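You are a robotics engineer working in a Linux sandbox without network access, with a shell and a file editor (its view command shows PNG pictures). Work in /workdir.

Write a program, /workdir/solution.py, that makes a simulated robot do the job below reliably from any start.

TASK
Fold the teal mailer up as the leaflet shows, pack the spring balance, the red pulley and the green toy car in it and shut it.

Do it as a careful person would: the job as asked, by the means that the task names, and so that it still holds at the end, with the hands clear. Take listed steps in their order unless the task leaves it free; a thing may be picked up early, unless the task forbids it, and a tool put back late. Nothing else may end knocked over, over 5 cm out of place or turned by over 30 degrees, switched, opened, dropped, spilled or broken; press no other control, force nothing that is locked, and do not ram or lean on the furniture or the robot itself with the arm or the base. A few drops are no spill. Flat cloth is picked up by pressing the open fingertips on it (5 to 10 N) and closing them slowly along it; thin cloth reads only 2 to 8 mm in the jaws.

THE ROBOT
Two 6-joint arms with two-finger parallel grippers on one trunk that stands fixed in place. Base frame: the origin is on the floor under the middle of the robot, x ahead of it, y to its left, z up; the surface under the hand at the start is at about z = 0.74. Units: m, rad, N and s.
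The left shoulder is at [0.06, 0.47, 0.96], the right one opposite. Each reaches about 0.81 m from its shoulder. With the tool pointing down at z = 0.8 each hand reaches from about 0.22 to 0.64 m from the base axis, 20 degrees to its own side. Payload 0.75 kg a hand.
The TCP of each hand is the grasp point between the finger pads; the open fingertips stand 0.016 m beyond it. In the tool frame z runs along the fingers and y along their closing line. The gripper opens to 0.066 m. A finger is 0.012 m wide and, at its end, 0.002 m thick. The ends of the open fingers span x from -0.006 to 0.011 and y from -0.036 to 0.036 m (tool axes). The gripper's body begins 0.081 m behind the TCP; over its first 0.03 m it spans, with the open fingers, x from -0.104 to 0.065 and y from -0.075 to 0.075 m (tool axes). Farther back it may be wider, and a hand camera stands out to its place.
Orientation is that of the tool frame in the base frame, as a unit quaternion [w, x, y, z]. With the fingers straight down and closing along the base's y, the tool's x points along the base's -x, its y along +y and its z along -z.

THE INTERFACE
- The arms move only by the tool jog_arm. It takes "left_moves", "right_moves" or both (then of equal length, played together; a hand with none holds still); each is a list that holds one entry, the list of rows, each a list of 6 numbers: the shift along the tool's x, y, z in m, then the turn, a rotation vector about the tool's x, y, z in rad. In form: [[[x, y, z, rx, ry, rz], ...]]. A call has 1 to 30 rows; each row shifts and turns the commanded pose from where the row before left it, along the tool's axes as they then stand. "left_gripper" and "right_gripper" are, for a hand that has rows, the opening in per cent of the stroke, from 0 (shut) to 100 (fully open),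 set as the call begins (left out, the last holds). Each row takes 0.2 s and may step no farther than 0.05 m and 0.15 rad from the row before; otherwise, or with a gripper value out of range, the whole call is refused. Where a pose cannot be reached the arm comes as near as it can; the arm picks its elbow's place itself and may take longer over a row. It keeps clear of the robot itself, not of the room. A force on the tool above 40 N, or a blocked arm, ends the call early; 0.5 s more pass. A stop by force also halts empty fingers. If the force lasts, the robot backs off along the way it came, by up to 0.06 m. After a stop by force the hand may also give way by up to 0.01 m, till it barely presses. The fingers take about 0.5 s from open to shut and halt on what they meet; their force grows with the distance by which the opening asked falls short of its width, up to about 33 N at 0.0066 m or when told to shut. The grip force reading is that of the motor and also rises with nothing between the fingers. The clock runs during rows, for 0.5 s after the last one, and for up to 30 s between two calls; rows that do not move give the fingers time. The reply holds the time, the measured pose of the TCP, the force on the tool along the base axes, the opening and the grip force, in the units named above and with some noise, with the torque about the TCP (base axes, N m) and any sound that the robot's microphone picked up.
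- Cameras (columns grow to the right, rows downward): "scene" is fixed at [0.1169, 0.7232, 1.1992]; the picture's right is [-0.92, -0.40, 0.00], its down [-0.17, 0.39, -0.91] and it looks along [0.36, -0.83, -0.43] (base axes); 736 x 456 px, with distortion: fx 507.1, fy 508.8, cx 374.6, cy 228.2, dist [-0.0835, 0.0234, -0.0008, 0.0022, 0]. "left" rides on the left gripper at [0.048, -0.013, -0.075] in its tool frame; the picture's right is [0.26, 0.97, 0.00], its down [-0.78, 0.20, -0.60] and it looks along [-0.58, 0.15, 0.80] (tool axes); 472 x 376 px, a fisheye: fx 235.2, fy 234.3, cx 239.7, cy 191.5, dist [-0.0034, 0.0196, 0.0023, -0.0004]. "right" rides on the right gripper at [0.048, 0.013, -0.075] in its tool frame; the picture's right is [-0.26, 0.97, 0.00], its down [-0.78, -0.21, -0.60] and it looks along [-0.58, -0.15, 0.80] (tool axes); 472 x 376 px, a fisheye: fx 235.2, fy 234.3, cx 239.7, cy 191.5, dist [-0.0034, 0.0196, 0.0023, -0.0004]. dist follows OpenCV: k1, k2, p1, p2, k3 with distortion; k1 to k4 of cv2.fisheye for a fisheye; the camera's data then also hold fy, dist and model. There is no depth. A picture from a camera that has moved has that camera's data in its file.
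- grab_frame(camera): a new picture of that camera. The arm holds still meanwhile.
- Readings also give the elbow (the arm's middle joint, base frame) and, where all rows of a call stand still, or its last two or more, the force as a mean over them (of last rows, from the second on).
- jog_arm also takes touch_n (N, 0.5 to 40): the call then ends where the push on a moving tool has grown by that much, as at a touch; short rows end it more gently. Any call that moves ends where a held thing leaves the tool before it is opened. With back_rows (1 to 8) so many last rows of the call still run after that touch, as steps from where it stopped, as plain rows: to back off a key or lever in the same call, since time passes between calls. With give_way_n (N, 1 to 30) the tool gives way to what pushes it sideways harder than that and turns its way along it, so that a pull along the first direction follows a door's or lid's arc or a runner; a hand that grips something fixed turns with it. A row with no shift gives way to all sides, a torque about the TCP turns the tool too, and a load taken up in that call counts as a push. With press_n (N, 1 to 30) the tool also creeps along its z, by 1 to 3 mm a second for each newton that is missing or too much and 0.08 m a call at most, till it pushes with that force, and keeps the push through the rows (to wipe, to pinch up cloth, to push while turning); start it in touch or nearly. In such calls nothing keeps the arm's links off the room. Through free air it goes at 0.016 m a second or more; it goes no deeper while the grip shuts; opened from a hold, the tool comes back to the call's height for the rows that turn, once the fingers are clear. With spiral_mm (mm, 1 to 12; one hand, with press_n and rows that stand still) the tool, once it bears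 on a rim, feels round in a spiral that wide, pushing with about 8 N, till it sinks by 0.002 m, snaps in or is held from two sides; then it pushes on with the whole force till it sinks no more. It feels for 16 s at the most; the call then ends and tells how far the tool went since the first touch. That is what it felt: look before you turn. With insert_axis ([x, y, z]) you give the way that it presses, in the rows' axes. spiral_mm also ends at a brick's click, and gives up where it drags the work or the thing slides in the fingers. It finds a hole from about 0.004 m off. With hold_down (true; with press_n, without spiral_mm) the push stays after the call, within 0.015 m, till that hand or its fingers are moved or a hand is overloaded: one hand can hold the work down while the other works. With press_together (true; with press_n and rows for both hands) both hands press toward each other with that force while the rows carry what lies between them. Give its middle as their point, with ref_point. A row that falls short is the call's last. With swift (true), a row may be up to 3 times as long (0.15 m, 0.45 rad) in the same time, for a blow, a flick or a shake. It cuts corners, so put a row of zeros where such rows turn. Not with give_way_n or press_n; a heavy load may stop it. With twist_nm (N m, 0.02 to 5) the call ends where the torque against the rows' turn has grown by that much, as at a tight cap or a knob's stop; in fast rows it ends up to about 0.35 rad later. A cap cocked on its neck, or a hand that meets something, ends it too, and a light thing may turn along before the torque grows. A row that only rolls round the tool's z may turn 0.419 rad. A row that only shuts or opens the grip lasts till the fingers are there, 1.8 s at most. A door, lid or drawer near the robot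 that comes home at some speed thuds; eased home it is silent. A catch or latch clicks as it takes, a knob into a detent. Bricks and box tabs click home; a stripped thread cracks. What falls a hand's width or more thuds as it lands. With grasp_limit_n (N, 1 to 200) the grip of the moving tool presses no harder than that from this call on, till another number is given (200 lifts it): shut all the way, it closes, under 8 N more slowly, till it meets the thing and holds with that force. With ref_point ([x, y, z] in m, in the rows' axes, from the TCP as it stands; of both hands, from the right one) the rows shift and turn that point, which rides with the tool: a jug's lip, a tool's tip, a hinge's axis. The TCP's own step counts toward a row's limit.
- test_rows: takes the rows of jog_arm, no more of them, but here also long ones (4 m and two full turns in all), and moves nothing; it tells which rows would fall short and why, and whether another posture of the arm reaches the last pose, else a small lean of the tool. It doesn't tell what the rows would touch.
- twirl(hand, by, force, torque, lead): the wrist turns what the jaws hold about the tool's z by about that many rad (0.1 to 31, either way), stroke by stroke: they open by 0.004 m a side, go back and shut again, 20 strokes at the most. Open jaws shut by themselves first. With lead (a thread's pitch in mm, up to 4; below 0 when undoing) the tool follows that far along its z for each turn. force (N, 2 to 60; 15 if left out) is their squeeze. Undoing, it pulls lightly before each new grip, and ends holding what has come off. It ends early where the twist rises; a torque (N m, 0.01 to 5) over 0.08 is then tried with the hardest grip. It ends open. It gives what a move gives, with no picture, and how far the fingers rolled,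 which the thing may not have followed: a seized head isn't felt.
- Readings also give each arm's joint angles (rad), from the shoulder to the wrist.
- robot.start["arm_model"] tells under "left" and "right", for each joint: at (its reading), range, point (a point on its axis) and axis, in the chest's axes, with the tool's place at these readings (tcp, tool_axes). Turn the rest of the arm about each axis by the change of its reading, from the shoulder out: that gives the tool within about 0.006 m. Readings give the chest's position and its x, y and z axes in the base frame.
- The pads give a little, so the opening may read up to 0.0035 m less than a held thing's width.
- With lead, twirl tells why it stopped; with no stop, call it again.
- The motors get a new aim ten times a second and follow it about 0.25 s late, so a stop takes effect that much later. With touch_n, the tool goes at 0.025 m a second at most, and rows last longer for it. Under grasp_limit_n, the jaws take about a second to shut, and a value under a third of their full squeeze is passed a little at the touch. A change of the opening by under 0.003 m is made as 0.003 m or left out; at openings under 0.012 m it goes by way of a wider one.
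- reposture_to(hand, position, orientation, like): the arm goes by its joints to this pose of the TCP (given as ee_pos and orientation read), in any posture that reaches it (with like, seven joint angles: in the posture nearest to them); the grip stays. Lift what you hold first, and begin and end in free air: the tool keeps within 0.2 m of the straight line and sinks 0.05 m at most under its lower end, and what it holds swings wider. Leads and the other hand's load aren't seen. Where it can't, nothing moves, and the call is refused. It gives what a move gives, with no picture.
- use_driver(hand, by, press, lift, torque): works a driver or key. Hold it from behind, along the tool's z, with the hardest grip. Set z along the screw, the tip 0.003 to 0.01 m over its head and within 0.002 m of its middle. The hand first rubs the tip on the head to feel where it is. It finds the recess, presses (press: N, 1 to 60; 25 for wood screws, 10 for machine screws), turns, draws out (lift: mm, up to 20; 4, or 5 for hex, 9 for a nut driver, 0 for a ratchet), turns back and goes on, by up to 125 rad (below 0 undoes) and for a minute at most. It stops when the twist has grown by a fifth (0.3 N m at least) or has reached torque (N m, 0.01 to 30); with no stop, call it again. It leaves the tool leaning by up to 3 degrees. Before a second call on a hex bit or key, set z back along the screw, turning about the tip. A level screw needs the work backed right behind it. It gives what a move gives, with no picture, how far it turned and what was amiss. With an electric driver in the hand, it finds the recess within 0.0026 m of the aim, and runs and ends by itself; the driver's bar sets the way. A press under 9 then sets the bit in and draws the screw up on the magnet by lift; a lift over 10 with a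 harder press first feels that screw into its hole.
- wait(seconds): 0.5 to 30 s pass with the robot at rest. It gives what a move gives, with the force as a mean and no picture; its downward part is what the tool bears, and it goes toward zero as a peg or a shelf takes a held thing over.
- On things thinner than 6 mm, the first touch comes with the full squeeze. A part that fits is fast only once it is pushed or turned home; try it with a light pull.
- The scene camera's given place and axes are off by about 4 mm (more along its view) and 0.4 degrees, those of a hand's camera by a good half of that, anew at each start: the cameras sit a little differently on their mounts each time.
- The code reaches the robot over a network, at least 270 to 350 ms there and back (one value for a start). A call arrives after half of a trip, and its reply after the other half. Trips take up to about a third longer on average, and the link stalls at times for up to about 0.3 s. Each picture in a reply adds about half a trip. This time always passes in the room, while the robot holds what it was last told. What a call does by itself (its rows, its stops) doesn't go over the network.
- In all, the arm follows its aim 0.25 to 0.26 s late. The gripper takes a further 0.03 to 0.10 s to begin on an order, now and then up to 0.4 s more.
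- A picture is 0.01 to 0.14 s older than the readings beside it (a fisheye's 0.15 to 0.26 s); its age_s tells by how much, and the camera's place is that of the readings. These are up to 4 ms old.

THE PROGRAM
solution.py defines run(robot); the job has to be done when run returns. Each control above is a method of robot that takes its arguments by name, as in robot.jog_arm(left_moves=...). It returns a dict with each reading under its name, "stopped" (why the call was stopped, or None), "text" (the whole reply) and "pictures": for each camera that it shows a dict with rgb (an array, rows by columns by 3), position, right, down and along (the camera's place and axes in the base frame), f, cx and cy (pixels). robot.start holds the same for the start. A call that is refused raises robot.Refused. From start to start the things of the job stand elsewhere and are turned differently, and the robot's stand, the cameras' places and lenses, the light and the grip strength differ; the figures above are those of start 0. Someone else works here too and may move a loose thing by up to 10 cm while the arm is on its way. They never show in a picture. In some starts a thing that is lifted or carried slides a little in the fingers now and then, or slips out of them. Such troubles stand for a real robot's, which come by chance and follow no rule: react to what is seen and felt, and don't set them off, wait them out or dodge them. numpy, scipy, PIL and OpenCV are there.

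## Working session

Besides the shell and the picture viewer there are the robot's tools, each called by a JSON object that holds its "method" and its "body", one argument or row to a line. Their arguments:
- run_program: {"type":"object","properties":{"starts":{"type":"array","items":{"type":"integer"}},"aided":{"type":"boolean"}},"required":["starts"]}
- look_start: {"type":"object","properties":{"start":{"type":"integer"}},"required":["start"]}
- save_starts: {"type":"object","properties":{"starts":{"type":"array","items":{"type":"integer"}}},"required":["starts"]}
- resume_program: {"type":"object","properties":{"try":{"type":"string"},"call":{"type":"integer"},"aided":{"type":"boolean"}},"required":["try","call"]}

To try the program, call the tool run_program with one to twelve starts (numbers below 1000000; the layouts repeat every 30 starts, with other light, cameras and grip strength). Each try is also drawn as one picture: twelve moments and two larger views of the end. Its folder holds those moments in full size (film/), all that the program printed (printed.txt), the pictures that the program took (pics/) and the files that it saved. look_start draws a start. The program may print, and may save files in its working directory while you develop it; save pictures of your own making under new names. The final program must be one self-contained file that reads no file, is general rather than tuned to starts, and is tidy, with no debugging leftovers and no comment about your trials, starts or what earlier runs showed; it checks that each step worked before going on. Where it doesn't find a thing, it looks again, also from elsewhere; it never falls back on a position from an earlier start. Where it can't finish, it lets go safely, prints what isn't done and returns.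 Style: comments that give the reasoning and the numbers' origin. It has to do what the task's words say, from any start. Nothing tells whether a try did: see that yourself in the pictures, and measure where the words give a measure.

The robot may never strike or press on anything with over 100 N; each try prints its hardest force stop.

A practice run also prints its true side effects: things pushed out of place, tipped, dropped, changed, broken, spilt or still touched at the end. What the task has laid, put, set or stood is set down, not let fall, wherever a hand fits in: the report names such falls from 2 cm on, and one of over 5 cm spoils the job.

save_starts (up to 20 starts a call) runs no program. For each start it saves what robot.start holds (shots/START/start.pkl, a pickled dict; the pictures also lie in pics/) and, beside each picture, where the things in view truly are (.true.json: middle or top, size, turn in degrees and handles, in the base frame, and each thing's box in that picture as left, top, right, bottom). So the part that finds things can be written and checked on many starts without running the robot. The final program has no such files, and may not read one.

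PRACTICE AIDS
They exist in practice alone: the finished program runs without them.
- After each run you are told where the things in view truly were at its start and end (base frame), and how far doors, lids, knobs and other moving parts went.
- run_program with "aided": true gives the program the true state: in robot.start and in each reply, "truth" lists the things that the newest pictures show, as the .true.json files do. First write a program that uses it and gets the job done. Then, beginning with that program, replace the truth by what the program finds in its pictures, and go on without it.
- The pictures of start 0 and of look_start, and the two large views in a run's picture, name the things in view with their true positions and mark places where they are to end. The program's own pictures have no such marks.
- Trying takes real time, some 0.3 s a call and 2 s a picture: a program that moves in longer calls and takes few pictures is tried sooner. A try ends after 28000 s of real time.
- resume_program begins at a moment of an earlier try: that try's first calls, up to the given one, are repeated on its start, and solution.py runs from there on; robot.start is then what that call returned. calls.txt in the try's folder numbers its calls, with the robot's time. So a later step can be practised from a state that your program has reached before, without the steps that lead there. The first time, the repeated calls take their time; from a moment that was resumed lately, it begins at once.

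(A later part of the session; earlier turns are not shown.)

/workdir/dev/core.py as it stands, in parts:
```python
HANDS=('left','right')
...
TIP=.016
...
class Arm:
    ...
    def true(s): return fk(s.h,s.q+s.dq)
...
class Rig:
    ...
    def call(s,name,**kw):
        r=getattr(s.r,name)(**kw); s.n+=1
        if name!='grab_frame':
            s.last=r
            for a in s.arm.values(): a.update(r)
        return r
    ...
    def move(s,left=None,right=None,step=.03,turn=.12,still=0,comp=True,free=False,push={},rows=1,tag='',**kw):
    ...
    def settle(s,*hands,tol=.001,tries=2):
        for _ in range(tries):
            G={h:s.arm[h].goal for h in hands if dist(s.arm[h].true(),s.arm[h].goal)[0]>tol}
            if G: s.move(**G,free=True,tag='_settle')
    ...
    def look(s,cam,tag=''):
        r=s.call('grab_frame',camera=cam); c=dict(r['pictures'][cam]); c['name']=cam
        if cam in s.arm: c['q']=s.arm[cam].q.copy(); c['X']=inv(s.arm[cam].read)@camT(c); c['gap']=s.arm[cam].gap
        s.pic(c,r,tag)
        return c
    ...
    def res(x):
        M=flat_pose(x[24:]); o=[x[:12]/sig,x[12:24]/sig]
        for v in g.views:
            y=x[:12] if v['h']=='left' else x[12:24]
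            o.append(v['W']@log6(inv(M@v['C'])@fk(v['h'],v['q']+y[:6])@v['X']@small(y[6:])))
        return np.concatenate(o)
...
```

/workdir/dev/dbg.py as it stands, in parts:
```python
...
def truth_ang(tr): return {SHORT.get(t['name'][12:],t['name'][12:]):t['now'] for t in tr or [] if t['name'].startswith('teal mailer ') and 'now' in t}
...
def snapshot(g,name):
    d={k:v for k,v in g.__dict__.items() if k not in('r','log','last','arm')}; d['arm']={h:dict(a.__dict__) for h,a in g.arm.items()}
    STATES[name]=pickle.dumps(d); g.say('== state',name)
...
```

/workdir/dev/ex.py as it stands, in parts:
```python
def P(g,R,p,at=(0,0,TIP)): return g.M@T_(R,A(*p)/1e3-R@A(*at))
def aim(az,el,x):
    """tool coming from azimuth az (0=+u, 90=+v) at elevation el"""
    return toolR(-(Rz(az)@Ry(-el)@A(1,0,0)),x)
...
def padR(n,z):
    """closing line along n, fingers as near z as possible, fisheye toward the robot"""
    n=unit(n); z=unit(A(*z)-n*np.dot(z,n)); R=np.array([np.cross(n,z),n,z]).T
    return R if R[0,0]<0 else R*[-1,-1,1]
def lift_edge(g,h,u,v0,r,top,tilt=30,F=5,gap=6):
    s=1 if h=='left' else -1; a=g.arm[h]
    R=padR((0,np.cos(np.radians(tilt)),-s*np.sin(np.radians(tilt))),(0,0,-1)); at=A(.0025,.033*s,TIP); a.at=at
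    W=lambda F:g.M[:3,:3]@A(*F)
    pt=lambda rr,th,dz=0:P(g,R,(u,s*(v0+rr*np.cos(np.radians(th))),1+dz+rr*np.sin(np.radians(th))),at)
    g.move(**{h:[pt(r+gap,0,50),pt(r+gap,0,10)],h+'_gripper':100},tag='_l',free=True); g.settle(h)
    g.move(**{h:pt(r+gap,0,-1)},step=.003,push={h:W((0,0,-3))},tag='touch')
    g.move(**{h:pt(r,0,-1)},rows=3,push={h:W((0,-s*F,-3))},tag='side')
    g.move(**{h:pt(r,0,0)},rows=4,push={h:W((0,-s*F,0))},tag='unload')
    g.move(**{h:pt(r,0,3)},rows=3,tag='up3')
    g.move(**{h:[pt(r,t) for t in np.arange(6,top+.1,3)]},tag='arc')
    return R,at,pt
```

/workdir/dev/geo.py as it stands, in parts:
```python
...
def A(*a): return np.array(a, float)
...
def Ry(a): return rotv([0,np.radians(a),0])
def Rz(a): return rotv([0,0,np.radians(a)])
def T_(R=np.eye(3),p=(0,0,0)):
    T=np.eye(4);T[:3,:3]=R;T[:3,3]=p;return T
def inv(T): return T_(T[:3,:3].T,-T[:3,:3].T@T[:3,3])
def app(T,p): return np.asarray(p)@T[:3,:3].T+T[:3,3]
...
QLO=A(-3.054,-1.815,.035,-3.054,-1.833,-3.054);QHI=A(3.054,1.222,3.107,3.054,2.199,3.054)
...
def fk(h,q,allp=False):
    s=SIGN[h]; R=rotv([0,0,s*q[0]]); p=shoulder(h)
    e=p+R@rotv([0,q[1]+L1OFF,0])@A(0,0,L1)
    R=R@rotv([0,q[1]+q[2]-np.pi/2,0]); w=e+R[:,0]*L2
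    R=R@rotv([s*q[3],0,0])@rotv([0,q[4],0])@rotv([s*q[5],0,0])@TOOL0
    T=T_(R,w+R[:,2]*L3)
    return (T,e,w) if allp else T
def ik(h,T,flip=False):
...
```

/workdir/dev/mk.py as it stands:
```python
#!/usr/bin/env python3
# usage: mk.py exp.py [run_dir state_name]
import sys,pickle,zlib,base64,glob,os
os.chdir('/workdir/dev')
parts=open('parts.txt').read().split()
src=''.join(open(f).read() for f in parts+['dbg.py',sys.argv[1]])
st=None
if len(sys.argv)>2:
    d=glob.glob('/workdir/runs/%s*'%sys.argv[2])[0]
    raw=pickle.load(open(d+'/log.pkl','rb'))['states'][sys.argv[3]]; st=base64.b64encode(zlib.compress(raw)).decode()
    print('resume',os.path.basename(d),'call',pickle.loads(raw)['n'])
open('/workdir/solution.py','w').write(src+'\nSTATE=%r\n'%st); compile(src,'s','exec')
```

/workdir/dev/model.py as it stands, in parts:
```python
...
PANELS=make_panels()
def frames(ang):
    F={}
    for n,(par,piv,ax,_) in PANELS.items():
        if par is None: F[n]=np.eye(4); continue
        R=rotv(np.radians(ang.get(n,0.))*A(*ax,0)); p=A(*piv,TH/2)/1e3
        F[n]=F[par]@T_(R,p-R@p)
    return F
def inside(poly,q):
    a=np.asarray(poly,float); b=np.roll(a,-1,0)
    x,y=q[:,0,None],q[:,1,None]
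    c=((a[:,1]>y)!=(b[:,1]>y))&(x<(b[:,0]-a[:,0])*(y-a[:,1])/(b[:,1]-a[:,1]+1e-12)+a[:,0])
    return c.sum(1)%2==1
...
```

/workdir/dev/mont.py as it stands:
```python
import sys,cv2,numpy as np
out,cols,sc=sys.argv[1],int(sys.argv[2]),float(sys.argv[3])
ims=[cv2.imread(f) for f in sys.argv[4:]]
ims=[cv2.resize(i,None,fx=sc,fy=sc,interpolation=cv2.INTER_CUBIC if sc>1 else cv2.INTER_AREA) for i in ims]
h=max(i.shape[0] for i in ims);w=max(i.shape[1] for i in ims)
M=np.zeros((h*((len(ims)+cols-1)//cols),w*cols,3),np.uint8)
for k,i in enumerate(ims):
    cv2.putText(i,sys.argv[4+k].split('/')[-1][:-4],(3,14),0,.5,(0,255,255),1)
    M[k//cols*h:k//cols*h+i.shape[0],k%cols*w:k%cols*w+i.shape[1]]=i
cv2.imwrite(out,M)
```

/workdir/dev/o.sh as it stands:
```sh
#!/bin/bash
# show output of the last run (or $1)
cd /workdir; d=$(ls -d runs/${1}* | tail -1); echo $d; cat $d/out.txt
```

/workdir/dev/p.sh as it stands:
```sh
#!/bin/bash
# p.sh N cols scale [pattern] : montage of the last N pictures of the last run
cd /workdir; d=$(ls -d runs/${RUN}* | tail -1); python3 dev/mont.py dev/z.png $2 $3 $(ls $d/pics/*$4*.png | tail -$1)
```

{"method": "resume_program", "body": {
  "try": "runs/007_start23",
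  "call": 23,
  "aided": true
}}

```text
start 23: the program ran to its end; ended at 66 s after 16 calls; force stops 0; side effects: kit box is still touched; picture: runs/015_start23/film.png
truly, at the start (base frame, m): teal mailer middle [0.343, 0.072, 0.741], turned -95.0 degrees; spring balance middle [0.44, -0.339, 0.77], turned 4.0 degrees; teal mailer inside top [0.347, 0.071, 0.743], turned -95.0 degrees; red pulley middle [0.433, -0.269, 0.77], turned 4.0 degrees; green toy car middle [0.442, -0.409, 0.774], turned 4.0 degrees; green car rear left wheel middle [0.419, -0.4, 0.768], turned to 0.0 degrees (shut 0.0, open 360.0); goods board middle [0.437, -0.339, 0.754], turned 4.0 degrees; green car front left wheel middle [0.465, -0.397, 0.768], turned to 0.0 degrees (shut 0.0, open 360.0); teal mailer back wall middle [0.426, 0.064, 0.741], turned to -0.0 degrees (shut 90.0, open 0.0); teal mailer right outer wall middle [0.332, -0.046, 0.741], turned to -0.0 degrees (shut 90.0, open 0.0); teal mailer right back ear middle [0.415, -0.044, 0.741], turned to 0.0 degrees (shut 90.0, open 0.0); teal mailer front wall middle [0.26, 0.079, 0.741], turned to 0.0 degrees (shut 90.0, open 0.0); teal mailer right wall top middle [0.329, -0.079, 0.741], turned to 0.0 degrees (shut 90.0, open 0.0); teal mailer right front ear middle [0.251, -0.029, 0.741], turned to -0.0 degrees (shut 90.0, open 0.0); teal mailer right inner wall middle [0.326, -0.111, 0.741], turned to 0.0 degrees (shut 90.0, open 0.0); teal mailer lid middle [0.508, 0.056, 0.741], turned to -0.0 degrees (shut 90.0, open 0.0)
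truly, at the end (base frame, m): teal mailer middle [0.344, 0.073, 0.741], turned -96.0 degrees; spring balance middle [0.44, -0.339, 0.77], turned 4.0 degrees; teal mailer inside top [0.348, 0.073, 0.743], turned -96.0 degrees; green toy car middle [0.442, -0.409, 0.774], turned 4.0 degrees; teal mailer left back ear middle [0.437, 0.173, 0.742], turned to -0.0 degrees (shut 90.0, open 0.0); teal mailer back wall middle [0.427, 0.064, 0.742], turned to 0.0 degrees (shut 90.0, open 0.0); teal mailer front wall middle [0.261, 0.082, 0.742], turned to 0.0 degrees (shut 90.0, open 0.0); teal mailer left outer wall middle [0.356, 0.19, 0.742], turned to 0.0 degrees (shut 90.0, open 0.0); teal mailer right outer wall middle [0.332, -0.044, 0.742], turned to 0.1 degrees (shut 90.0, open 0.0); teal mailer left lid wing middle [0.519, 0.154, 0.742], turned to 0.0 degrees (shut 90.0, open 0.0); teal mailer left wall top middle [0.36, 0.223, 0.742], turned to -0.0 degrees (shut 90.0, open 0.0); teal mailer right back ear middle [0.415, -0.043, 0.742], turned to 0.0 degrees (shut 90.0, open 0.0); teal mailer right front ear middle [0.251, -0.026, 0.742], turned to 0.0 degrees (shut 90.0, open 0.0); teal mailer left inner wall middle [0.363, 0.255, 0.742], turned to -0.0 degrees (shut 90.0, open 0.0); teal mailer lid middle [0.509, 0.056, 0.742], turned to -0.0 degrees (shut 90.0, open 0.0); teal mailer right wall top middle [0.329, -0.077, 0.742], turned to 0.0 degrees (shut 90.0, open 0.0)
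truly, parts that move: green car rear left wheel turns from 0 (shut) to 360 (open) degrees: 0 at the start, 0 to 0 on the way, 0 at the end; green car front left wheel turns from 0 (shut) to 360 (open) degrees: 0 at the start, 0 to 0 on the way, 0 at the end; teal mailer back wall turns from 90 (shut) to 0 (open) degrees: -0 at the start, -0 to -0 on the way, 0 at the end; teal mailer right outer wall turns from 90 (shut) to 0 (open) degrees: -0 at the start, -0 to 0.1 on the way, 0.1 at the end; teal mailer right back ear turns from 90 (shut) to 0 (open) degrees: 0 at the start, 0 to 0 on the way, 0 at the end; teal mailer front wall turns from 90 (shut) to 0 (open) degrees: 0 at the start, 0 to 0 on the way, 0 at the end; teal mailer right wall top turns from 90 (shut) to 0 (open) degrees: 0 at the start, 0 to 0 on the way, 0 at the end; teal mailer right front ear turns from 90 (shut) to 0 (open) degrees: -0 at the start, -0 to -0 on the way, 0 at the end
```

```bash
cd /workdir; dev/o.sh; dev/p.sh 3 3 1
```

```text
runs/015_start23
28 hold r at[2.9 3.1 9.5] e[2.9 3.1 6. ] F[ 4  8 22] g65.9 M[.344, .074, .741] y-6.0 t0 
29 pic right held M[.344, .074, .741] y-6.0 t0 
29 == state held
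33 touch l at[ 76.6 140.2   0.3] e[-1.4  0.2  0.3] F[-4  2  6] g65.9 M[.344, .074, .741] y-6.0 t0 
34 side l at[ 77.7 134.5   0.5] e[-0.3  0.5  0.5] F[-5  9 12] g65.9 M[.344, .074, .741] y-6.0 t0 
35 unload l at[ 78.2 133.4   1.4] e[ 0.2 -0.6  0.4] F[ 2  6 -3] g65.9 M[.344, .073, .741] y-6.0 t0 
36 up3 l at[ 78.4 133.3   3.8] e[ 0.4 -0.7 -0.2] F[ 5  6 -4] g65.9 M[.344, .073, .741] y-6.0 t0 bearL:3
37 arc l at[ 70.3 108.6  32.1] e[ -7.7 -16.    2.3] F[ 0  1 -4] g65.9 M[.344, .073, .741] y-6.0 t0 
38 pic left arc M[.344, .073, .741] y-6.0 t0 
39 pic right arc M[.344, .073, .741] y-6.0 t0 
39 == state arc
```

View /workdir/dev/z.png

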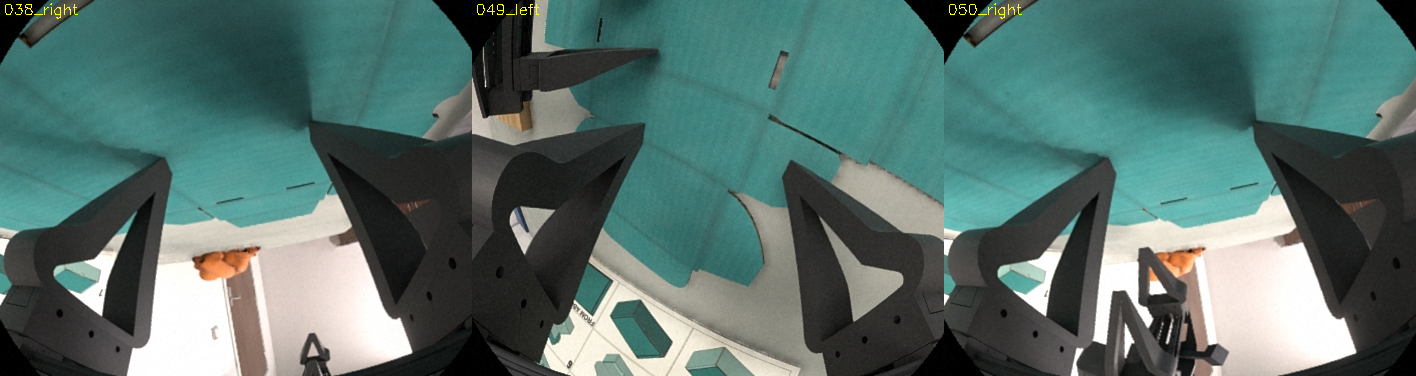

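```bash
cd /workdir; cat > dev/e2.py <<'E'
def main(g):
    h='left'; s=1; a=g.arm[h]; u,v0,r=78,85,49
    for F,tilt in((2.5,30),(5,30),(3,45)):
        R=padR((0,np.cos(np.radians(tilt)),-s*np.sin(np.radians(tilt))),(0,0,-1)); at=A(.0025,.033*s,TIP); a.at=at
        W=lambda F:g.M[:3,:3]@A(*F)
        pt=lambda rr,th,dz=0:P(g,R,(u,s*(v0+rr*np.cos(np.radians(th))),1+dz+rr*np.sin(np.radians(th))),at)
        g.move(**{h:[pt(r+26,0,50),pt(r+6,0,10)],h+'_gripper':100},push={h:(0,0,0)},tag='_l',free=True); g.settle(h)
        g.move(**{h:pt(r+6,0,-1)},step=.003,push={h:W((0,0,-3))},tag='touch')
        g.move(**{h:pt(r,0,-1)},rows=3,push={h:W((0,-s*F,-3))},tag='side')
        g.move(**{h:pt(r,0,0)},rows=4,push={h:W((0,-s*F,0))},tag='unload')
        for t in(3,6,9,12,16,20,26):
            g.move(**{h:pt(r,t)},rows=2,tag='_arc'); r_=g.call('grab_frame',camera='left'); an=truth_ang(r_['truth'])
            p=app(inv(g.M)@a.true(),at)*1e3; g.say(t,p,'r %.1f th %.1f'%(np.hypot(p[1]-v0,p[2]-1.5),np.degrees(np.arctan2(p[2]-1.5,p[1]-v0))),an.get('bearL'),an.get('back'),list(g.last['pictures']))
            if an.get('bearL',9)<t-8: break
        if an.get('bearL',9)>15: break
E
dev/mk.py e2.py 015 held
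```

```text
resume 015_start23 call 29
```

{"method": "resume_program", "body": {
  "try": "runs/015_start23",
  "call": 29,
  "aided": true
}}

```text
start 23: the program ran to its end; ended at 88 s after 33 calls; force stops 0; side effects: kit box is still touched; kit box left back ear is still touched; picture: runs/016_start23/film.png
truly, at the start (base frame, m): teal mailer middle [0.343, 0.072, 0.741], turned -95.0 degrees; spring balance middle [0.44, -0.339, 0.77], turned 4.0 degrees; teal mailer inside top [0.347, 0.071, 0.743], turned -95.0 degrees; red pulley middle [0.433, -0.269, 0.77], turned 4.0 degrees; green toy car middle [0.442, -0.409, 0.774], turned 4.0 degrees; green car rear left wheel middle [0.419, -0.4, 0.768], turned to 0.0 degrees (shut 0.0, open 360.0); goods board middle [0.437, -0.339, 0.754], turned 4.0 degrees; green car front left wheel middle [0.465, -0.397, 0.768], turned to 0.0 degrees (shut 0.0, open 360.0); teal mailer back wall middle [0.426, 0.064, 0.741], turned to -0.0 degrees (shut 90.0, open 0.0); teal mailer right outer wall middle [0.332, -0.046, 0.741], turned to -0.0 degrees (shut 90.0, open 0.0); teal mailer right back ear middle [0.415, -0.044, 0.741], turned to 0.0 degrees (shut 90.0, open 0.0); teal mailer front wall middle [0.26, 0.079, 0.741], turned to 0.0 degrees (shut 90.0, open 0.0); teal mailer right wall top middle [0.329, -0.079, 0.741], turned to 0.0 degrees (shut 90.0, open 0.0); teal mailer right front ear middle [0.251, -0.029, 0.741], turned to -0.0 degrees (shut 90.0, open 0.0); teal mailer right inner wall middle [0.326, -0.111, 0.741], turned to 0.0 degrees (shut 90.0, open 0.0); teal mailer lid middle [0.508, 0.056, 0.741], turned to -0.0 degrees (shut 90.0, open 0.0)
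truly, at the end (base frame, m): teal mailer middle [0.344, 0.072, 0.741], turned -96.0 degrees; spring balance middle [0.44, -0.339, 0.77], turned 4.0 degrees; teal mailer inside top [0.348, 0.072, 0.743], turned -96.0 degrees; green toy car middle [0.442, -0.409, 0.774], turned 4.0 degrees; teal mailer left back ear middle [0.437, 0.169, 0.752], turned to 27.0 degrees (shut 90.0, open 0.0); teal mailer back wall middle [0.427, 0.064, 0.741], turned to -0.0 degrees (shut 90.0, open 0.0); teal mailer front wall middle [0.261, 0.081, 0.742], turned to 0.0 degrees (shut 90.0, open 0.0); teal mailer left outer wall middle [0.357, 0.19, 0.742], turned to 0.0 degrees (shut 90.0, open 0.0); teal mailer left lid wing middle [0.52, 0.153, 0.742], turned to 0.0 degrees (shut 90.0, open 0.0); teal mailer left wall top middle [0.36, 0.222, 0.742], turned to -0.0 degrees (shut 90.0, open 0.0); teal mailer right outer wall middle [0.332, -0.045, 0.742], turned to 0.1 degrees (shut 90.0, open 0.0); teal mailer left inner wall middle [0.364, 0.255, 0.742], turned to -0.0 degrees (shut 90.0, open 0.0); teal mailer right back ear middle [0.414, -0.044, 0.742], turned to 0.0 degrees (shut 90.0, open 0.0); teal mailer right front ear middle [0.251, -0.027, 0.742], turned to 0.0 degrees (shut 90.0, open 0.0); teal mailer right wall top middle [0.328, -0.078, 0.742], turned to -0.0 degrees (shut 90.0, open 0.0); teal mailer left front ear middle [0.274, 0.189, 0.742], turned to 0.0 degrees (shut 90.0, open 0.0)
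truly, parts that move: green car rear left wheel turns from 0 (shut) to 360 (open) degrees: 0 at the start, 0 to 0 on the way, 0 at the end; green car front left wheel turns from 0 (shut) to 360 (open) degrees: 0 at the start, 0 to 0 on the way, 0 at the end; teal mailer back wall turns from 90 (shut) to 0 (open) degrees: -0 at the start, -0 to -0 on the way, -0 at the end; teal mailer right outer wall turns from 90 (shut) to 0 (open) degrees: -0 at the start, -0 to 0.1 on the way, 0.1 at the end; teal mailer right back ear turns from 90 (shut) to 0 (open) degrees: 0 at the start, 0 to 0 on the way, 0 at the end; teal mailer front wall turns from 90 (shut) to 0 (open) degrees: 0 at the start, 0 to 0 on the way, 0 at the end; teal mailer right wall top turns from 90 (shut) to 0 (open) degrees: 0 at the start, 0 to 0 on the way, -0 at the end; teal mailer right front ear turns from 90 (shut) to 0 (open) degrees: -0 at the start, -0 to -0 on the way, 0 at the end
```

```bash
cd /workdir; dev/o.sh
```

```text
runs/016_start23
32 touch l at[ 75.  140.8   0.2] e[-3.   0.8  0.2] F[-12   6  14] g65.6 
33 side l at[ 78.2 137.5   0.6] e[0.2 3.5 0.6] F[-8  9 13] g65.9 
34 unload l at[ 80.  134.7   1.2] e[2.  0.7 0.2] F[ 3  3 -4] g65.9 
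36 3 [ 76.9 134.5   3.5] r 49.5 th 2.3 1.9 0.0 []
38 6 [ 75.  123.9   7.4] r 39.3 th 8.6 1.2 0.0 []
40 9 [ 74.  127.5   9.7] r 43.3 th 10.9 1.2 0.0 []
42 12 [ 76.4 127.4  14.6] r 44.4 th 17.2 1.2 0.0 []
46 touch l at[ 75.1 141.6   0.3] e[-2.9  1.6  0.3] F[-11   5  11] g65.9 
47 side l at[ 76.4 134.3   0.5] e[-1.6  0.3  0.5] F[-5  8  7] g65.9 
48 unload l at[ 77.4 133.    2.2] e[-0.6 -1.   1.2] F[ 0  8 -2] g65.9 
50 3 [ 77.2 133.1   4.3] r 48.2 th 3.3 5.4 0.0 []
52 6 [ 77.4 133.    5.9] r 48.2 th 5.2 7.0 0.0 []
54 9 [ 77.1 132.4   8.2] r 47.9 th 8.0 9.5 0.0 []
56 12 [ 77.4 132.   11.4] r 48.1 th 11.8 13.4 0.0 []
58 16 [ 77.1 130.4  16.3] r 47.7 th 18.1 19.0 0.0 []
60 20 [ 77.6 130.   18.2] r 48.0 th 20.4 21.2 -0.0 []
62 26 [ 77.9 128.   22.5] r 47.9 th 26.0 26.8 -0.0 []
```

```bash
cd /workdir
cat > dev/chk.py <<'E'
exec(open('/workdir/dev/env.py').read())
from scipy.spatial import cKDTree
def hexa(c0,c1,step=3.):
    """surface points between two quads"""
    c0,c1=np.array(c0,float),np.array(c1,float); out=[]
    n=int(np.linalg.norm(c1-c0,axis=1).max()/step)+2
    for k,t in enumerate(np.linspace(0,1,n)):
        q=c0*(1-t)+c1*t
        for i in range(4):
            m=int(np.linalg.norm(q[i]-q[i-1])/step)+2; out.append(np.linspace(q[i-1],q[i],m))
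        if k in(0,n-1):
            m=int(np.linalg.norm(q[1]-q[0])/step)+2; mm=int(np.linalg.norm(q[3]-q[0])/step)+2
            for s in np.linspace(0,1,m): out.append(np.linspace(q[0]*(1-s)+q[1]*s,q[3]*(1-s)+q[2]*s,mm))
    return np.vstack(out)
def quad(x0,x1,y0,y1,d): return [(x0,y0,16-d),(x1,y0,16-d),(x1,y1,16-d),(x0,y1,16-d)]
def gripper(gap):
    G={}
    for s,n in((1,'+'),(-1,'-')):
        q=lambda x0,x1,y0,y1,d:quad(x0,x1,s*(y0+gap/2),s*(y1+gap/2),d)
        G['tip'+n]=hexa(q(-3,8,0,2,0),q(-7,12,1,7,12),2)
        G['fing'+n]=np.vstack([hexa(q(-7,12,1,7,12),q(-24,27,5,25,60)),hexa(q(-24,27,5,25,60),q(-24,24,6,26,75)),hexa(q(-20,20,6,26,75),q(-20,20,6,26,92))])
    G['rail']=hexa(quad(-22,22,-76,76,92),quad(-22,22,-76,76,122),4)
    G['fish']=hexa(quad(22,65,-25,25,91),quad(22,65,-25,25,111),4)
    G['cam']=np.vstack([hexa([(-100,-22,-96),(-60,-22,-114),(-60,22,-114),(-100,22,-96)],[(-114,-22,-130),(-72,-22,-146),(-72,22,-146),(-114,22,-130)],4),hexa(quad(-70,-20,-15,15,135),quad(-70,-20,-15,15,155),4)])
    G['wrist']=hexa(quad(-36,30,-22,22,100),quad(-35,35,-35,35,235),5)
    return {k:v/1e3 for k,v in G.items()}
def poly_dist(poly,q):
    a=np.asarray(poly,float); b=np.roll(a,-1,0); e=b-a; w=q[:,None]-a; t=np.clip((w*e).sum(2)/((e*e).sum(1)+1e-9),0,1)
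    d=np.linalg.norm(w-t[...,None]*e,axis=2).min(1); return np.where(inside(poly,q),0,d)
def check(name,h,Ts,angs,gap,Ms=((.34,.06,0),(.34,.16,0)),lim=8,other=None):
    G=gripper(gap); res={}
    if isinstance(angs,dict): angs=[angs]*len(Ts)
    def add(k,d,i):
        if d<lim and(k not in res or d<res[k][0]): res[k]=(d,i)
    if other is not None: O=cKDTree(np.vstack([app(other[0],p) for p in gripper(other[1]).values()]))
    for i,(T,ang) in enumerate(zip(Ts,angs)):
        F=frames(ang)
        for gn,p in G.items():
            W=app(T,p); add((gn,'table'),W[:,2].min()*1e3,i)
            if other is not None: add((gn,'other'),O.query(W)[0].min()*1e3-10,i)
            B=app(T_(Rz(Ms[0][2]),(Ms[0][0],Ms[0][1],.74)),W); add((gn,'shelf'),np.maximum(B[:,0]-.175,B[:,2]-.835).min()*1e3,i)
            for n in PANELS:
                q=app(inv(F[n]),W)*1e3; dz=np.maximum(abs(q[:,2]-1.5)-1.5,0); k=dz<lim
                if k.any(): add((gn,n),np.hypot(poly_dist(PANELS[n][3],q[k,:2]),dz[k]).min(),i)
    out=name+': '+' '.join('%s/%s %.0f@%d'%(*k,*v) for k,v in res.items())
    for m in Ms:
        qs=[ik(h,T_(Rz(m[2]),(m[0],m[1],.74))@T) for T in Ts]
        if any(q is None for q in qs): out+='\n   y%.2f unreachable'%m[1]; continue
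        qs=np.array(qs); mg=np.minimum(qs-QLO,QHI-qs).min(0)
        out+='\n   y%.2f elbow %.2f..%.2f q3 %.1f..%.1f q4 %.2f..%.2f roll %.1f..%.1f%s'%(m[1],qs[:,2].min(),qs[:,2].max(),qs[:,3].min(),qs[:,3].max(),qs[:,4].min(),qs[:,4].max(),qs[:,5].min(),qs[:,5].max(),' LIMIT' if mg.min()<.08 else '')
    print(out)
def Q(R,p,at=(0,0,TIP)): return T_(R,A(*p)/1e3-R@A(*at))
def cs(a): return np.cos(np.radians(a)),np.sin(np.radians(a))
E
cat > dev/a.py <<'E'
exec(open('/workdir/dev/chk.py').read())
def ear_pose(w,th,a,lean,flip,r=30,d=25):
    n='bearL' if w>0 else 'fearL'; F=frames({'back' if w>0 else 'front':th,n:a})[n]
    p=app(F,A(w*(54+r),85+d,1.5)/1e3)*1e3; R=F[:3,:3]
    z=-(R[:,1]*cs(lean)[0]+R[:,0]*w*cs(lean)[1]); y=R[:,2]; Rt=np.array([np.cross(y,z),y,z]).T
    if (Rt[:,0]@R[:,0]>0)!=flip: Rt=Rt*[-1,-1,1]
    return Q(Rt,p,(.0025,0,TIP))
H=Q(aim(-90,55,(0,-1,0)),(0,0,9))
for a in(45,55):
 for flip in(False,True):
  for k in(.4,.6):
    th=np.arange(0,101,20); check('back a%d flip%d k%.1f'%(a,flip,k),'left',[ear_pose(1,t,a,t*k,flip) for t in th],[dict(back=t,bearL=a) for t in th],3,other=(H,66))
E
python3 dev/a.py
```

```text
back a45 flip0 k0.4: tip+/bearL 0@2 fing+/bearL 1@3 tip-/bearL 0@0 fing-/bearL 1@1
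   y0.06 elbow 1.89..2.42 q3 -3.0..2.9 q4 0.50..0.84 roll -2.9..3.0 LIMIT
   y0.16 elbow 2.01..2.63 q3 1.2..2.9 q4 0.65..1.04 roll -2.9..3.0 LIMIT
back a45 flip0 k0.6: tip+/bearL 0@1 fing+/bearL 1@3 tip-/bearL 0@0 fing-/bearL 1@4 fing+/wingL 6@5 cam/tuck 1@5
   y0.06 elbow 1.89..2.26 q3 -2.5..2.1 q4 0.17..0.74 roll -2.1..2.5
   y0.16 elbow 2.01..2.51 q3 1.2..3.1 q4 0.33..0.84 roll -2.2..3.0 LIMIT
back a45 flip1 k0.4: tip+/bearL 0@0 fing+/bearL 1@1 tip-/bearL 0@2 fing-/bearL 1@2 cam/table 0@5
   y0.06 elbow 1.91..2.43 q3 -3.0..2.9 q4 0.51..0.86 roll -0.2..2.4 LIMIT
   y0.16 elbow 2.03..2.64 q3 1.2..2.9 q4 0.66..1.06 roll -0.2..2.3
back a45 flip1 k0.6: tip+/bearL 0@0 fing+/bearL 1@1 tip-/bearL 0@1 fing-/bearL 1@3 fish/wingL 0@5
   y0.06 elbow 1.91..2.28 q3 -2.5..2.1 q4 0.18..0.73 roll -0.6..2.4
   y0.16 elbow 2.03..2.52 q3 1.2..3.1 q4 0.34..0.84 roll -0.2..2.3 LIMIT
back a55 flip0 k0.4: tip+/bearL 0@0 fing+/bearL 1@2 tip-/bearL 0@1 fing-/bearL 1@5
   y0.06 elbow 1.84..2.39 q3 -3.0..2.8 q4 0.30..0.87 roll -3.1..2.9 LIMIT
   y0.16 elbow 1.99..2.64 q3 -3.0..2.9 q4 0.45..1.08 roll -3.0..3.0 LIMIT
back a55 flip0 k0.6: tip+/bearL 0@0 fing+/bearL 1@2 tip-/bearL 0@1 fing-/bearL 1@4 cam/tuck 0@5
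   y0.06 elbow 1.84..2.25 q3 -2.9..1.3 q4 0.06..0.64 roll -1.1..3.1 LIMIT
   y0.16 elbow 1.99..2.51 q3 -2.8..2.5 q4 0.22..0.72 roll -2.5..2.8
back a55 flip1 k0.4: tip+/bearL 0@1 fing+/bearL 1@1 tip-/bearL 0@0 fing-/bearL 1@2 cam/table -3@5 wrist/shelf 8@5
   y0.06 elbow 1.86..2.40 q3 -3.0..2.8 q4 0.30..0.88 roll -0.2..2.8
   y0.16 elbow 2.02..2.65 q3 -3.0..2.9 q4 0.46..1.11 roll -0.1..2.5 LIMIT
back a55 flip1 k0.6: tip+/bearL 0@1 fing+/bearL 1@1 tip-/bearL 0@0 fing-/bearL 1@2 fish/wingL 0@5
   y0.06 elbow 1.86..2.26 q3 -2.9..1.4 q4 0.08..0.64 roll -0.8..2.8
   y0.16 elbow 2.02..2.52 q3 -2.8..2.5 q4 0.23..0.72 roll -0.3..2.5
```

```bash
cd /workdir; cat >> dev/ex.py <<'E'
def cs(a): return np.cos(np.radians(a)),np.sin(np.radians(a))
def Q(R,p,at=(0,0,TIP)): return T_(R,A(*p)/1e3-R@A(*at))
MID=A(.0025,0,TIP)
def travel(g,tag='_t',**G):
    """joint-space way, so the wrist neither flips nor wraps"""
    kw={k:G.pop(k) for k in list(G) if k not in HANDS}; q={h:(ik(h,g.arm[h].goal),ik(h,G[h])) for h in G}
    n=int(max(abs(b-a).max()/.1 for a,b in q.values()))+2
    for h in G: g.arm[h].push=np.zeros(3)
    return g.move(**{h:[fk(h,a+(b-a)*t) for t in np.linspace(0,1,n)[1:]] for h,(a,b) in q.items()},step=.045,turn=.14,free=True,tag=tag,**kw)
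def ear_pose(w,th,az,el,r=32,d=14,flip=False):
    """pinch on the left ear of wall w (+1 back) at wall angle th; the ear bends into the tool's plane"""
    z=-(Rz(az)@Ry(-el)@A(1,0,0)); wall='back' if w>0 else 'front'; n='bearL' if w>0 else 'fearL'
    zw=frames({wall:th})[wall][:3,:3].T@z; a=np.degrees(np.arctan2(-zw[2],-zw[1]))
    F=frames({wall:th,n:a})[n]; y=F[:3,2]*(1 if flip else 1); R=np.array([np.cross(y,z),y,z]).T
    if (R[:,0]@F[:3,0]>0)!=flip: R=R*[-1,-1,1]
    return Q(R,app(F,A(w*(54+r),85+d,1.5)/1e3)*1e3,MID),{wall:th,n:a}
E
cat > dev/a.py <<'E'
exec(open('/workdir/dev/chk.py').read())
H=Q(aim(-90,55,(0,-1,0)),(0,0,9))
for w in(1,-1):
 for flip in(False,True):
  for el,k in((45,.0),(45,.2),(40,.2)):
    o=[ear_pose(w,t,90+w*k*t,el,flip=flip) for t in np.arange(0,111,22)]; print([int(list(a.values())[1]) for T,a in o],end=' ')
    check('w%d flip%d el%d k%.1f'%(w,flip,el,k),'left',[T for T,a in o],[a for T,a in o],3,other=(H,66))
E
python3 dev/a.py | sed -E 's/(tip|fing)[+-]\/[bf]earL [0-9]+@[0-9] ?//g'
```

```text
[45, 42, 35, 22, 1, -18] w1 flip0 el45 k0.0: fing+/wingL 6@4 fing-/wingL 7@4
   y0.06 elbow 1.87..2.05 q3 1.3..1.4 q4 0.70..0.73 roll -2.8..-0.7
   y0.16 elbow 1.99..2.17 q3 1.2..1.3 q4 0.81..0.83 roll -3.0..-0.9
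[45, 43, 39, 32, 19, 0] w1 flip0 el45 k0.2: fing+/wingL 4@5 fing-/wingL 5@5
   y0.06 elbow 1.87..2.24 q3 1.3..2.1 q4 0.49..0.73 roll -3.1..-0.7 LIMIT
   y0.16 elbow 1.99..2.39 q3 1.2..1.9 q4 0.63..0.83 roll -2.5..3.1 LIMIT
[40, 38, 35, 29, 19, 4] w1 flip0 el40 k0.2: tip+/table 8@0 fing+/wingL 5@5
   y0.06 elbow 1.88..2.27 q3 1.5..2.2 q4 0.61..0.80 roll -2.6..3.1 LIMIT
   y0.16 elbow 1.99..2.41 q3 1.3..2.0 q4 0.75..0.90 roll -2.7..3.0 LIMIT
[45, 42, 35, 22, 1, -18] w1 flip1 el45 k0.0: fish/wingL 0@4 fing-/wingL 7@4
   y0.06 elbow 1.89..2.04 q3 1.3..1.4 q4 0.70..0.72 roll 0.3..2.4
   y0.16 elbow 2.01..2.17 q3 1.2..1.3 q4 0.81..0.83 roll 0.2..2.3
[45, 43, 39, 32, 19, 0] w1 flip1 el45 k0.2: fing-/wingL 5@5 fish/wingL 0@4 fing+/wingL 6@5
   y0.06 elbow 1.89..2.24 q3 1.4..2.1 q4 0.50..0.72 roll 0.0..2.4
   y0.16 elbow 2.01..2.39 q3 1.2..1.9 q4 0.64..0.83 roll -0.1..2.3
[40, 38, 35, 29, 19, 4] w1 flip1 el40 k0.2: tip-/table 8@0 fish/wingL 0@5 fing-/wingL 7@5
   y0.06 elbow 1.90..2.27 q3 1.5..2.2 q4 0.62..0.79 roll -0.1..2.3
   y0.16 elbow 2.01..2.41 q3 1.3..2.0 q4 0.75..0.90 roll -0.2..2.2
[45, 42, 35, 22, 1, -18] w-1 flip0 el45 k0.0: 
   y0.06 elbow 2.37..2.45 q3 1.8..2.1 q4 0.64..0.67 roll -1.3..0.9
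   y0.16 elbow 2.52..2.62 q3 1.6..1.8 q4 0.75..0.77 roll -1.5..0.8
[45, 43, 39, 32, 19, 0] w-1 flip0 el45 k0.2: 
   y0.06 elbow 2.15..2.45 q3 1.2..2.1 q4 0.67..0.83 roll -1.3..1.2
   y0.16 elbow 2.29..2.62 q3 1.1..1.8 q4 0.77..0.91 roll -1.5..1.0
[40, 38, 35, 29, 19, 4] w-1 flip0 el40 k0.2: tip+/table 8@0 
   y0.06 elbow 2.14..2.46 q3 1.3..2.1 q4 0.78..0.91 roll -1.4..1.0
   y0.16 elbow 2.27..2.62 q3 1.1..1.8 q4 0.86..0.99 roll -1.6..0.9
[45, 42, 35, 22, 1, -18] w-1 flip1 el45 k0.0: cam/shelf -20@0
   y0.06 elbow 2.36..2.46 q3 1.8..2.1 q4 0.64..0.67 roll -2.7..3.0 LIMIT
   y0.16 elbow 2.51..2.63 q3 1.6..1.8 q4 0.75..0.77 roll -2.9..2.9
[45, 43, 39, 32, 19, 0] w-1 flip1 el45 k0.2: cam/shelf -20@0
   y0.06 elbow 2.14..2.46 q3 1.2..2.1 q4 0.67..0.83 roll -3.1..2.7 LIMIT
   y0.16 elbow 2.28..2.63 q3 1.1..1.8 q4 0.76..0.91 roll -2.7..3.1 LIMIT
[40, 38, 35, 29, 19, 4] w-1 flip1 el40 k0.2: tip-/table 8@0 cam/shelf -25@0
   y0.06 elbow 2.13..2.48 q3 1.3..2.1 q4 0.78..0.91 roll -2.7..3.1 LIMIT
   y0.16 elbow 2.27..2.63 q3 1.1..1.8 q4 0.86..0.99 roll -2.8..3.0 LIMIT
```

```bash
cd /workdir; python3 - <<'E'
s=open('dev/ex.py').read()
a=s.index('def lift_edge'); b=s.index('def cs(')
s=s[:a]+'''def lift_edge(g,h,u,v0,r,top,tilt=18,F=7,gap=6):
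    s=1 if h=='left' else -1; a=g.arm[h]
    R=padR((0,np.cos(np.radians(tilt)),-s*np.sin(np.radians(tilt))),(0,0,-1)); at=A(.0025,.033*s,TIP); a.at=at
    W=lambda F:g.M[:3,:3]@A(*F)
    pt=lambda rr,th,dz=0:P(g,R,(u,s*(v0+rr*np.cos(np.radians(th))),.6+dz+rr*np.sin(np.radians(th))),at)
    travel(g,**{h:pt(r+gap,0,60),h+'_gripper':100})
    g.move(**{h:pt(r+gap,0,8)},tag='_l',free=True); g.settle(h)
    g.move(**{h:pt(r+gap,0,-1)},step=.003,push={h:W((0,0,-2))},tag='touch')
    g.move(**{h:pt(r-1,0,-1)},rows=3,still=1,push={h:W((0,-s*F,-2))},tag='side')
    g.move(**{h:pt(r-1,0,0)},rows=4,push={h:W((0,-s*F,0))},tag='unload')
    g.move(**{h:[pt(r-1,0,z) for z in(1,2,3,4.5,6)]+[pt(r-1,t) for t in np.arange(np.degrees(8/r),top+.1,np.degrees(2.5/r))]},push={h:W((0,-s*F*.6,0))},tag='arc')
    g.move(**{h:pt(r+2,top)},rows=2,push={h:(0,0,0)},tag='_r')
    g.move(**{h:pt(r+22,top*.7)},tag='_r')
'''+s[b:]
s+='''
def pinch_ear(g,w):
    a=g.arm['left']; a.at=MID; T,_=ear_pose(w,0,90,42,r=26,d=28); out=lambda v,z:g.M@T_(p=(0,v/1e3,z/1e3))@T
    g.move(left=out(45,20),left_gripper=68,tag='_p'); g.move(left=out(30,0),free=True,tag='_p'); g.settle('left')
    g.move(left=out(0,0),step=.006,tag='scoop')
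    g.move(left=out(0,0),left_gripper=0,still=3,tag='pinch')
def raise_wall(g,w,top=100):
    g.move(left=[g.M@ear_pose(w,t,90+w*.1*t,42+t*.03,r=26,d=28)[0] for t in np.arange(4,top+1,4)],tag='raise')
'''
open('dev/ex.py','w').write(s)
E
cat > dev/e2.py <<'E'
VERB=True
def main(g):
    lift_edge(g,'left',78,85,49,30); g.look('left','lifted'); snapshot(g,'lifted')
    pinch_ear(g,1); g.look('left','pinched'); snapshot(g,'pinched')
    raise_wall(g,1,60); g.look('scene','60'); 
    g.move(left=[g.M@ear_pose(1,t,90+.1*t,42+t*.03,r=26,d=28)[0] for t in np.arange(64,101,4)],tag='raise'); g.look('scene','100'); g.look('right','100'); snapshot(g,'up')
    g.move(left=g.arm['left'].goal,left_gripper=30,still=2,tag='open')
    g.move(left=g.arm['left'].goal@T_(p=(0,0,-.05)),tag='out'); g.look('scene','free'); g.look('left','free'); snapshot(g,'free')
E
dev/mk.py e2.py 015 held
```

```text
resume 015_start23 call 29
```

{"method": "resume_program", "body": {
  "try": "runs/015_start23",
  "call": 29,
  "aided": true
}}

```text
start 23: the program ran to its end; ended at 87 s after 25 calls; force stops 1, the hardest at 40 N; side effects: none; picture: runs/017_start23/film.png
truly, at the start (base frame, m): teal mailer middle [0.343, 0.072, 0.741], turned -95.0 degrees; spring balance middle [0.44, -0.339, 0.77], turned 4.0 degrees; teal mailer inside top [0.347, 0.071, 0.743], turned -95.0 degrees; red pulley middle [0.433, -0.269, 0.77], turned 4.0 degrees; green toy car middle [0.442, -0.409, 0.774], turned 4.0 degrees; green car rear left wheel middle [0.419, -0.4, 0.768], turned to 0.0 degrees (shut 0.0, open 360.0); goods board middle [0.437, -0.339, 0.754], turned 4.0 degrees; green car front left wheel middle [0.465, -0.397, 0.768], turned to 0.0 degrees (shut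 0.0, open 360.0); teal mailer back wall middle [0.426, 0.064, 0.741], turned to -0.0 degrees (shut 90.0, open 0.0); teal mailer right outer wall middle [0.332, -0.046, 0.741], turned to -0.0 degrees (shut 90.0, open 0.0); teal mailer right back ear middle [0.415, -0.044, 0.741], turned to 0.0 degrees (shut 90.0, open 0.0); teal mailer front wall middle [0.26, 0.079, 0.741], turned to 0.0 degrees (shut 90.0, open 0.0); teal mailer right wall top middle [0.329, -0.079, 0.741], turned to 0.0 degrees (shut 90.0, open 0.0); teal mailer right front ear middle [0.251, -0.029, 0.741], turned to -0.0 degrees (shut 90.0, open 0.0); teal mailer right inner wall middle [0.326, -0.111, 0.741], turned to 0.0 degrees (shut 90.0, open 0.0); teal mailer lid middle [0.508, 0.056, 0.741], turned to -0.0 degrees (shut 90.0, open 0.0)
truly, at the end (base frame, m): teal mailer middle [0.339, 0.076, 0.741], turned -92.0 degrees; spring balance middle [0.44, -0.339, 0.77], turned 4.0 degrees; teal mailer inside top [0.343, 0.076, 0.743], turned -92.0 degrees; red pulley middle [0.433, -0.269, 0.77], turned 4.0 degrees; green toy car middle [0.442, -0.409, 0.774], turned 4.0 degrees; teal mailer left back ear middle [0.417, 0.18, 0.763], turned to 19.6 degrees (shut 90.0, open 0.0); teal mailer left outer wall middle [0.343, 0.194, 0.742], turned to 0.3 degrees (shut 90.0, open 0.0); teal mailer left wall top middle [0.345, 0.227, 0.742], turned to -0.0 degrees (shut 90.0, open 0.0); teal mailer back wall middle [0.418, 0.073, 0.757], turned to 30.6 degrees (shut 90.0, open 0.0); teal mailer left inner wall middle [0.346, 0.259, 0.742], turned to -0.0 degrees (shut 90.0, open 0.0); teal mailer front wall middle [0.255, 0.079, 0.742], turned to 0.1 degrees (shut 90.0, open 0.0); teal mailer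 left lid wing middle [0.493, 0.169, 0.799], turned to 0.0 degrees (shut 90.0, open 0.0); teal mailer right outer wall middle [0.334, -0.042, 0.742], turned to 0.4 degrees (shut 90.0, open 0.0); teal mailer right back ear middle [0.412, -0.036, 0.756], turned to 0.0 degrees (shut 90.0, open 0.0); teal mailer right front ear middle [0.252, -0.029, 0.742], turned to 0.2 degrees (shut 90.0, open 0.0); teal mailer right wall top middle [0.333, -0.075, 0.742], turned to -0.0 degrees (shut 90.0, open 0.0)
truly, parts that move: green car rear left wheel turns from 0 (shut) to 360 (open) degrees: 0 at the start, 0 to 0 on the way, 0 at the end; green car front left wheel turns from 0 (shut) to 360 (open) degrees: 0 at the start, 0 to 0 on the way, 0 at the end; teal mailer back wall turns from 90 (shut) to 0 (open) degrees: -0 at the start, -0 to 72.9 on the way, 30.6 at the end; teal mailer right outer wall turns from 90 (shut) to 0 (open) degrees: -0 at the start, -0 to 0.4 on the way, 0.4 at the end; teal mailer right back ear turns from 90 (shut) to 0 (open) degrees: 0 at the start, 0 to 0 on the way, 0 at the end; teal mailer front wall turns from 90 (shut) to 0 (open) degrees: 0 at the start, 0 to 0.1 on the way, 0.1 at the end; teal mailer right wall top turns from 90 (shut) to 0 (open) degrees: 0 at the start, 0 to 0 on the way, -0 at the end; teal mailer right front ear turns from 90 (shut) to 0 (open) degrees: -0 at the start, -0 to 0.2 on the way, 0.2 at the end
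```

```bash
cd /workdir; dev/o.sh; dev/p.sh 7 3 .7
```

```text
runs/017_start23
34 touch l at[ 76.4 140.7  -0.4] e[-1.6  0.7  0. ] F[-1  1 12] g65.4 M[.344, .074, .741] y-6.0 t0 
35 side l at[ 78.7 134.   -0.1] e[0.7 1.  0.3] F[-4 12  6] g65.9 M[.344, .074, .741] y-6.0 t0 
36 unload l at[ 78.6 133.8   0.6] e[0.6 0.8 0. ] F[ 7  7 -4] g65.9 M[.344, .074, .741] y-6.0 t0 
37 arc l at[ 78.6 126.7  27.2] e[0.6 0.1 2.7] F[-3  6 -1] g65.9 M[.344, .073, .741] y-6.0 t0 bearL:32
40 pic left lifted M[.344, .073, .741] y-6.0 t0 bearL:11
40 == state lifted
43 scoop l at[ 81.1 107.5  20.1] e[ 1.1  1.7 -0.2] F[-3  1  3] g45.1 M[.344, .073, .741] y-6.0 t0 bearL:14
44 pinch l at[ 81.5 107.1  20.1] e[ 1.5  1.3 -0.1] F[ 4 -1  2] g1.9 M[.344, .073, .741] y-6.0 t0 bearL:41
45 pic left pinched M[.344, .073, .741] y-6.0 t0 bearL:41
45 == state pinched
46 raise l at[ 57.  110.9  31. ] e[2.  1.6 0. ] F[ 6 -4 -7] g4.2 M[.343, .073, .741] y-5.0 t0 back:45 bearL:35
47 pic scene 60 M[.343, .073, .741] y-5.0 t0 back:45 bearL:35
48 raise l at[ 50.9 115.1  26.4] e[ 1.3  2.1 -0.7] F[ 5 -2 -4] g10.1 M[.343, .073, .741] y-5.0 t0 back:72 bearL:20 lid:-10
49 pic scene 100 M[.343, .073, .741] y-5.0 t0 back:72 bearL:20 lid:-10
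50 pic right 100 M[.343, .073, .741] y-5.0 t0 back:72 bearL:20 lid:-10
50 == state up
51 open l at[ 49.5 116.1  26.2] e[-0.   3.1 -0.9] F[ 2  0 -4] g18.2 M[.343, .073, .741] y-5.0 t0 back:65 bearL:26
52    ! stopped in row 2 (right hand): the force on the tool passed its limit at 40 N (the readings are from after the stop); the commanded pose is now the measured one
52 out l at[ 40.2 118.5  32. ] e[0. 0. 0.] F[-3  0  1] g19.5 M[.338, .076, .741] y-2.0 t0 back:30 bearL:19
53 pic scene free M[.339, .076, .741] y-2.0 t0 back:30 bearL:19
54 pic left free M[.339, .076, .741] y-2.0 t0 back:30 bearL:19
54 == state free
```

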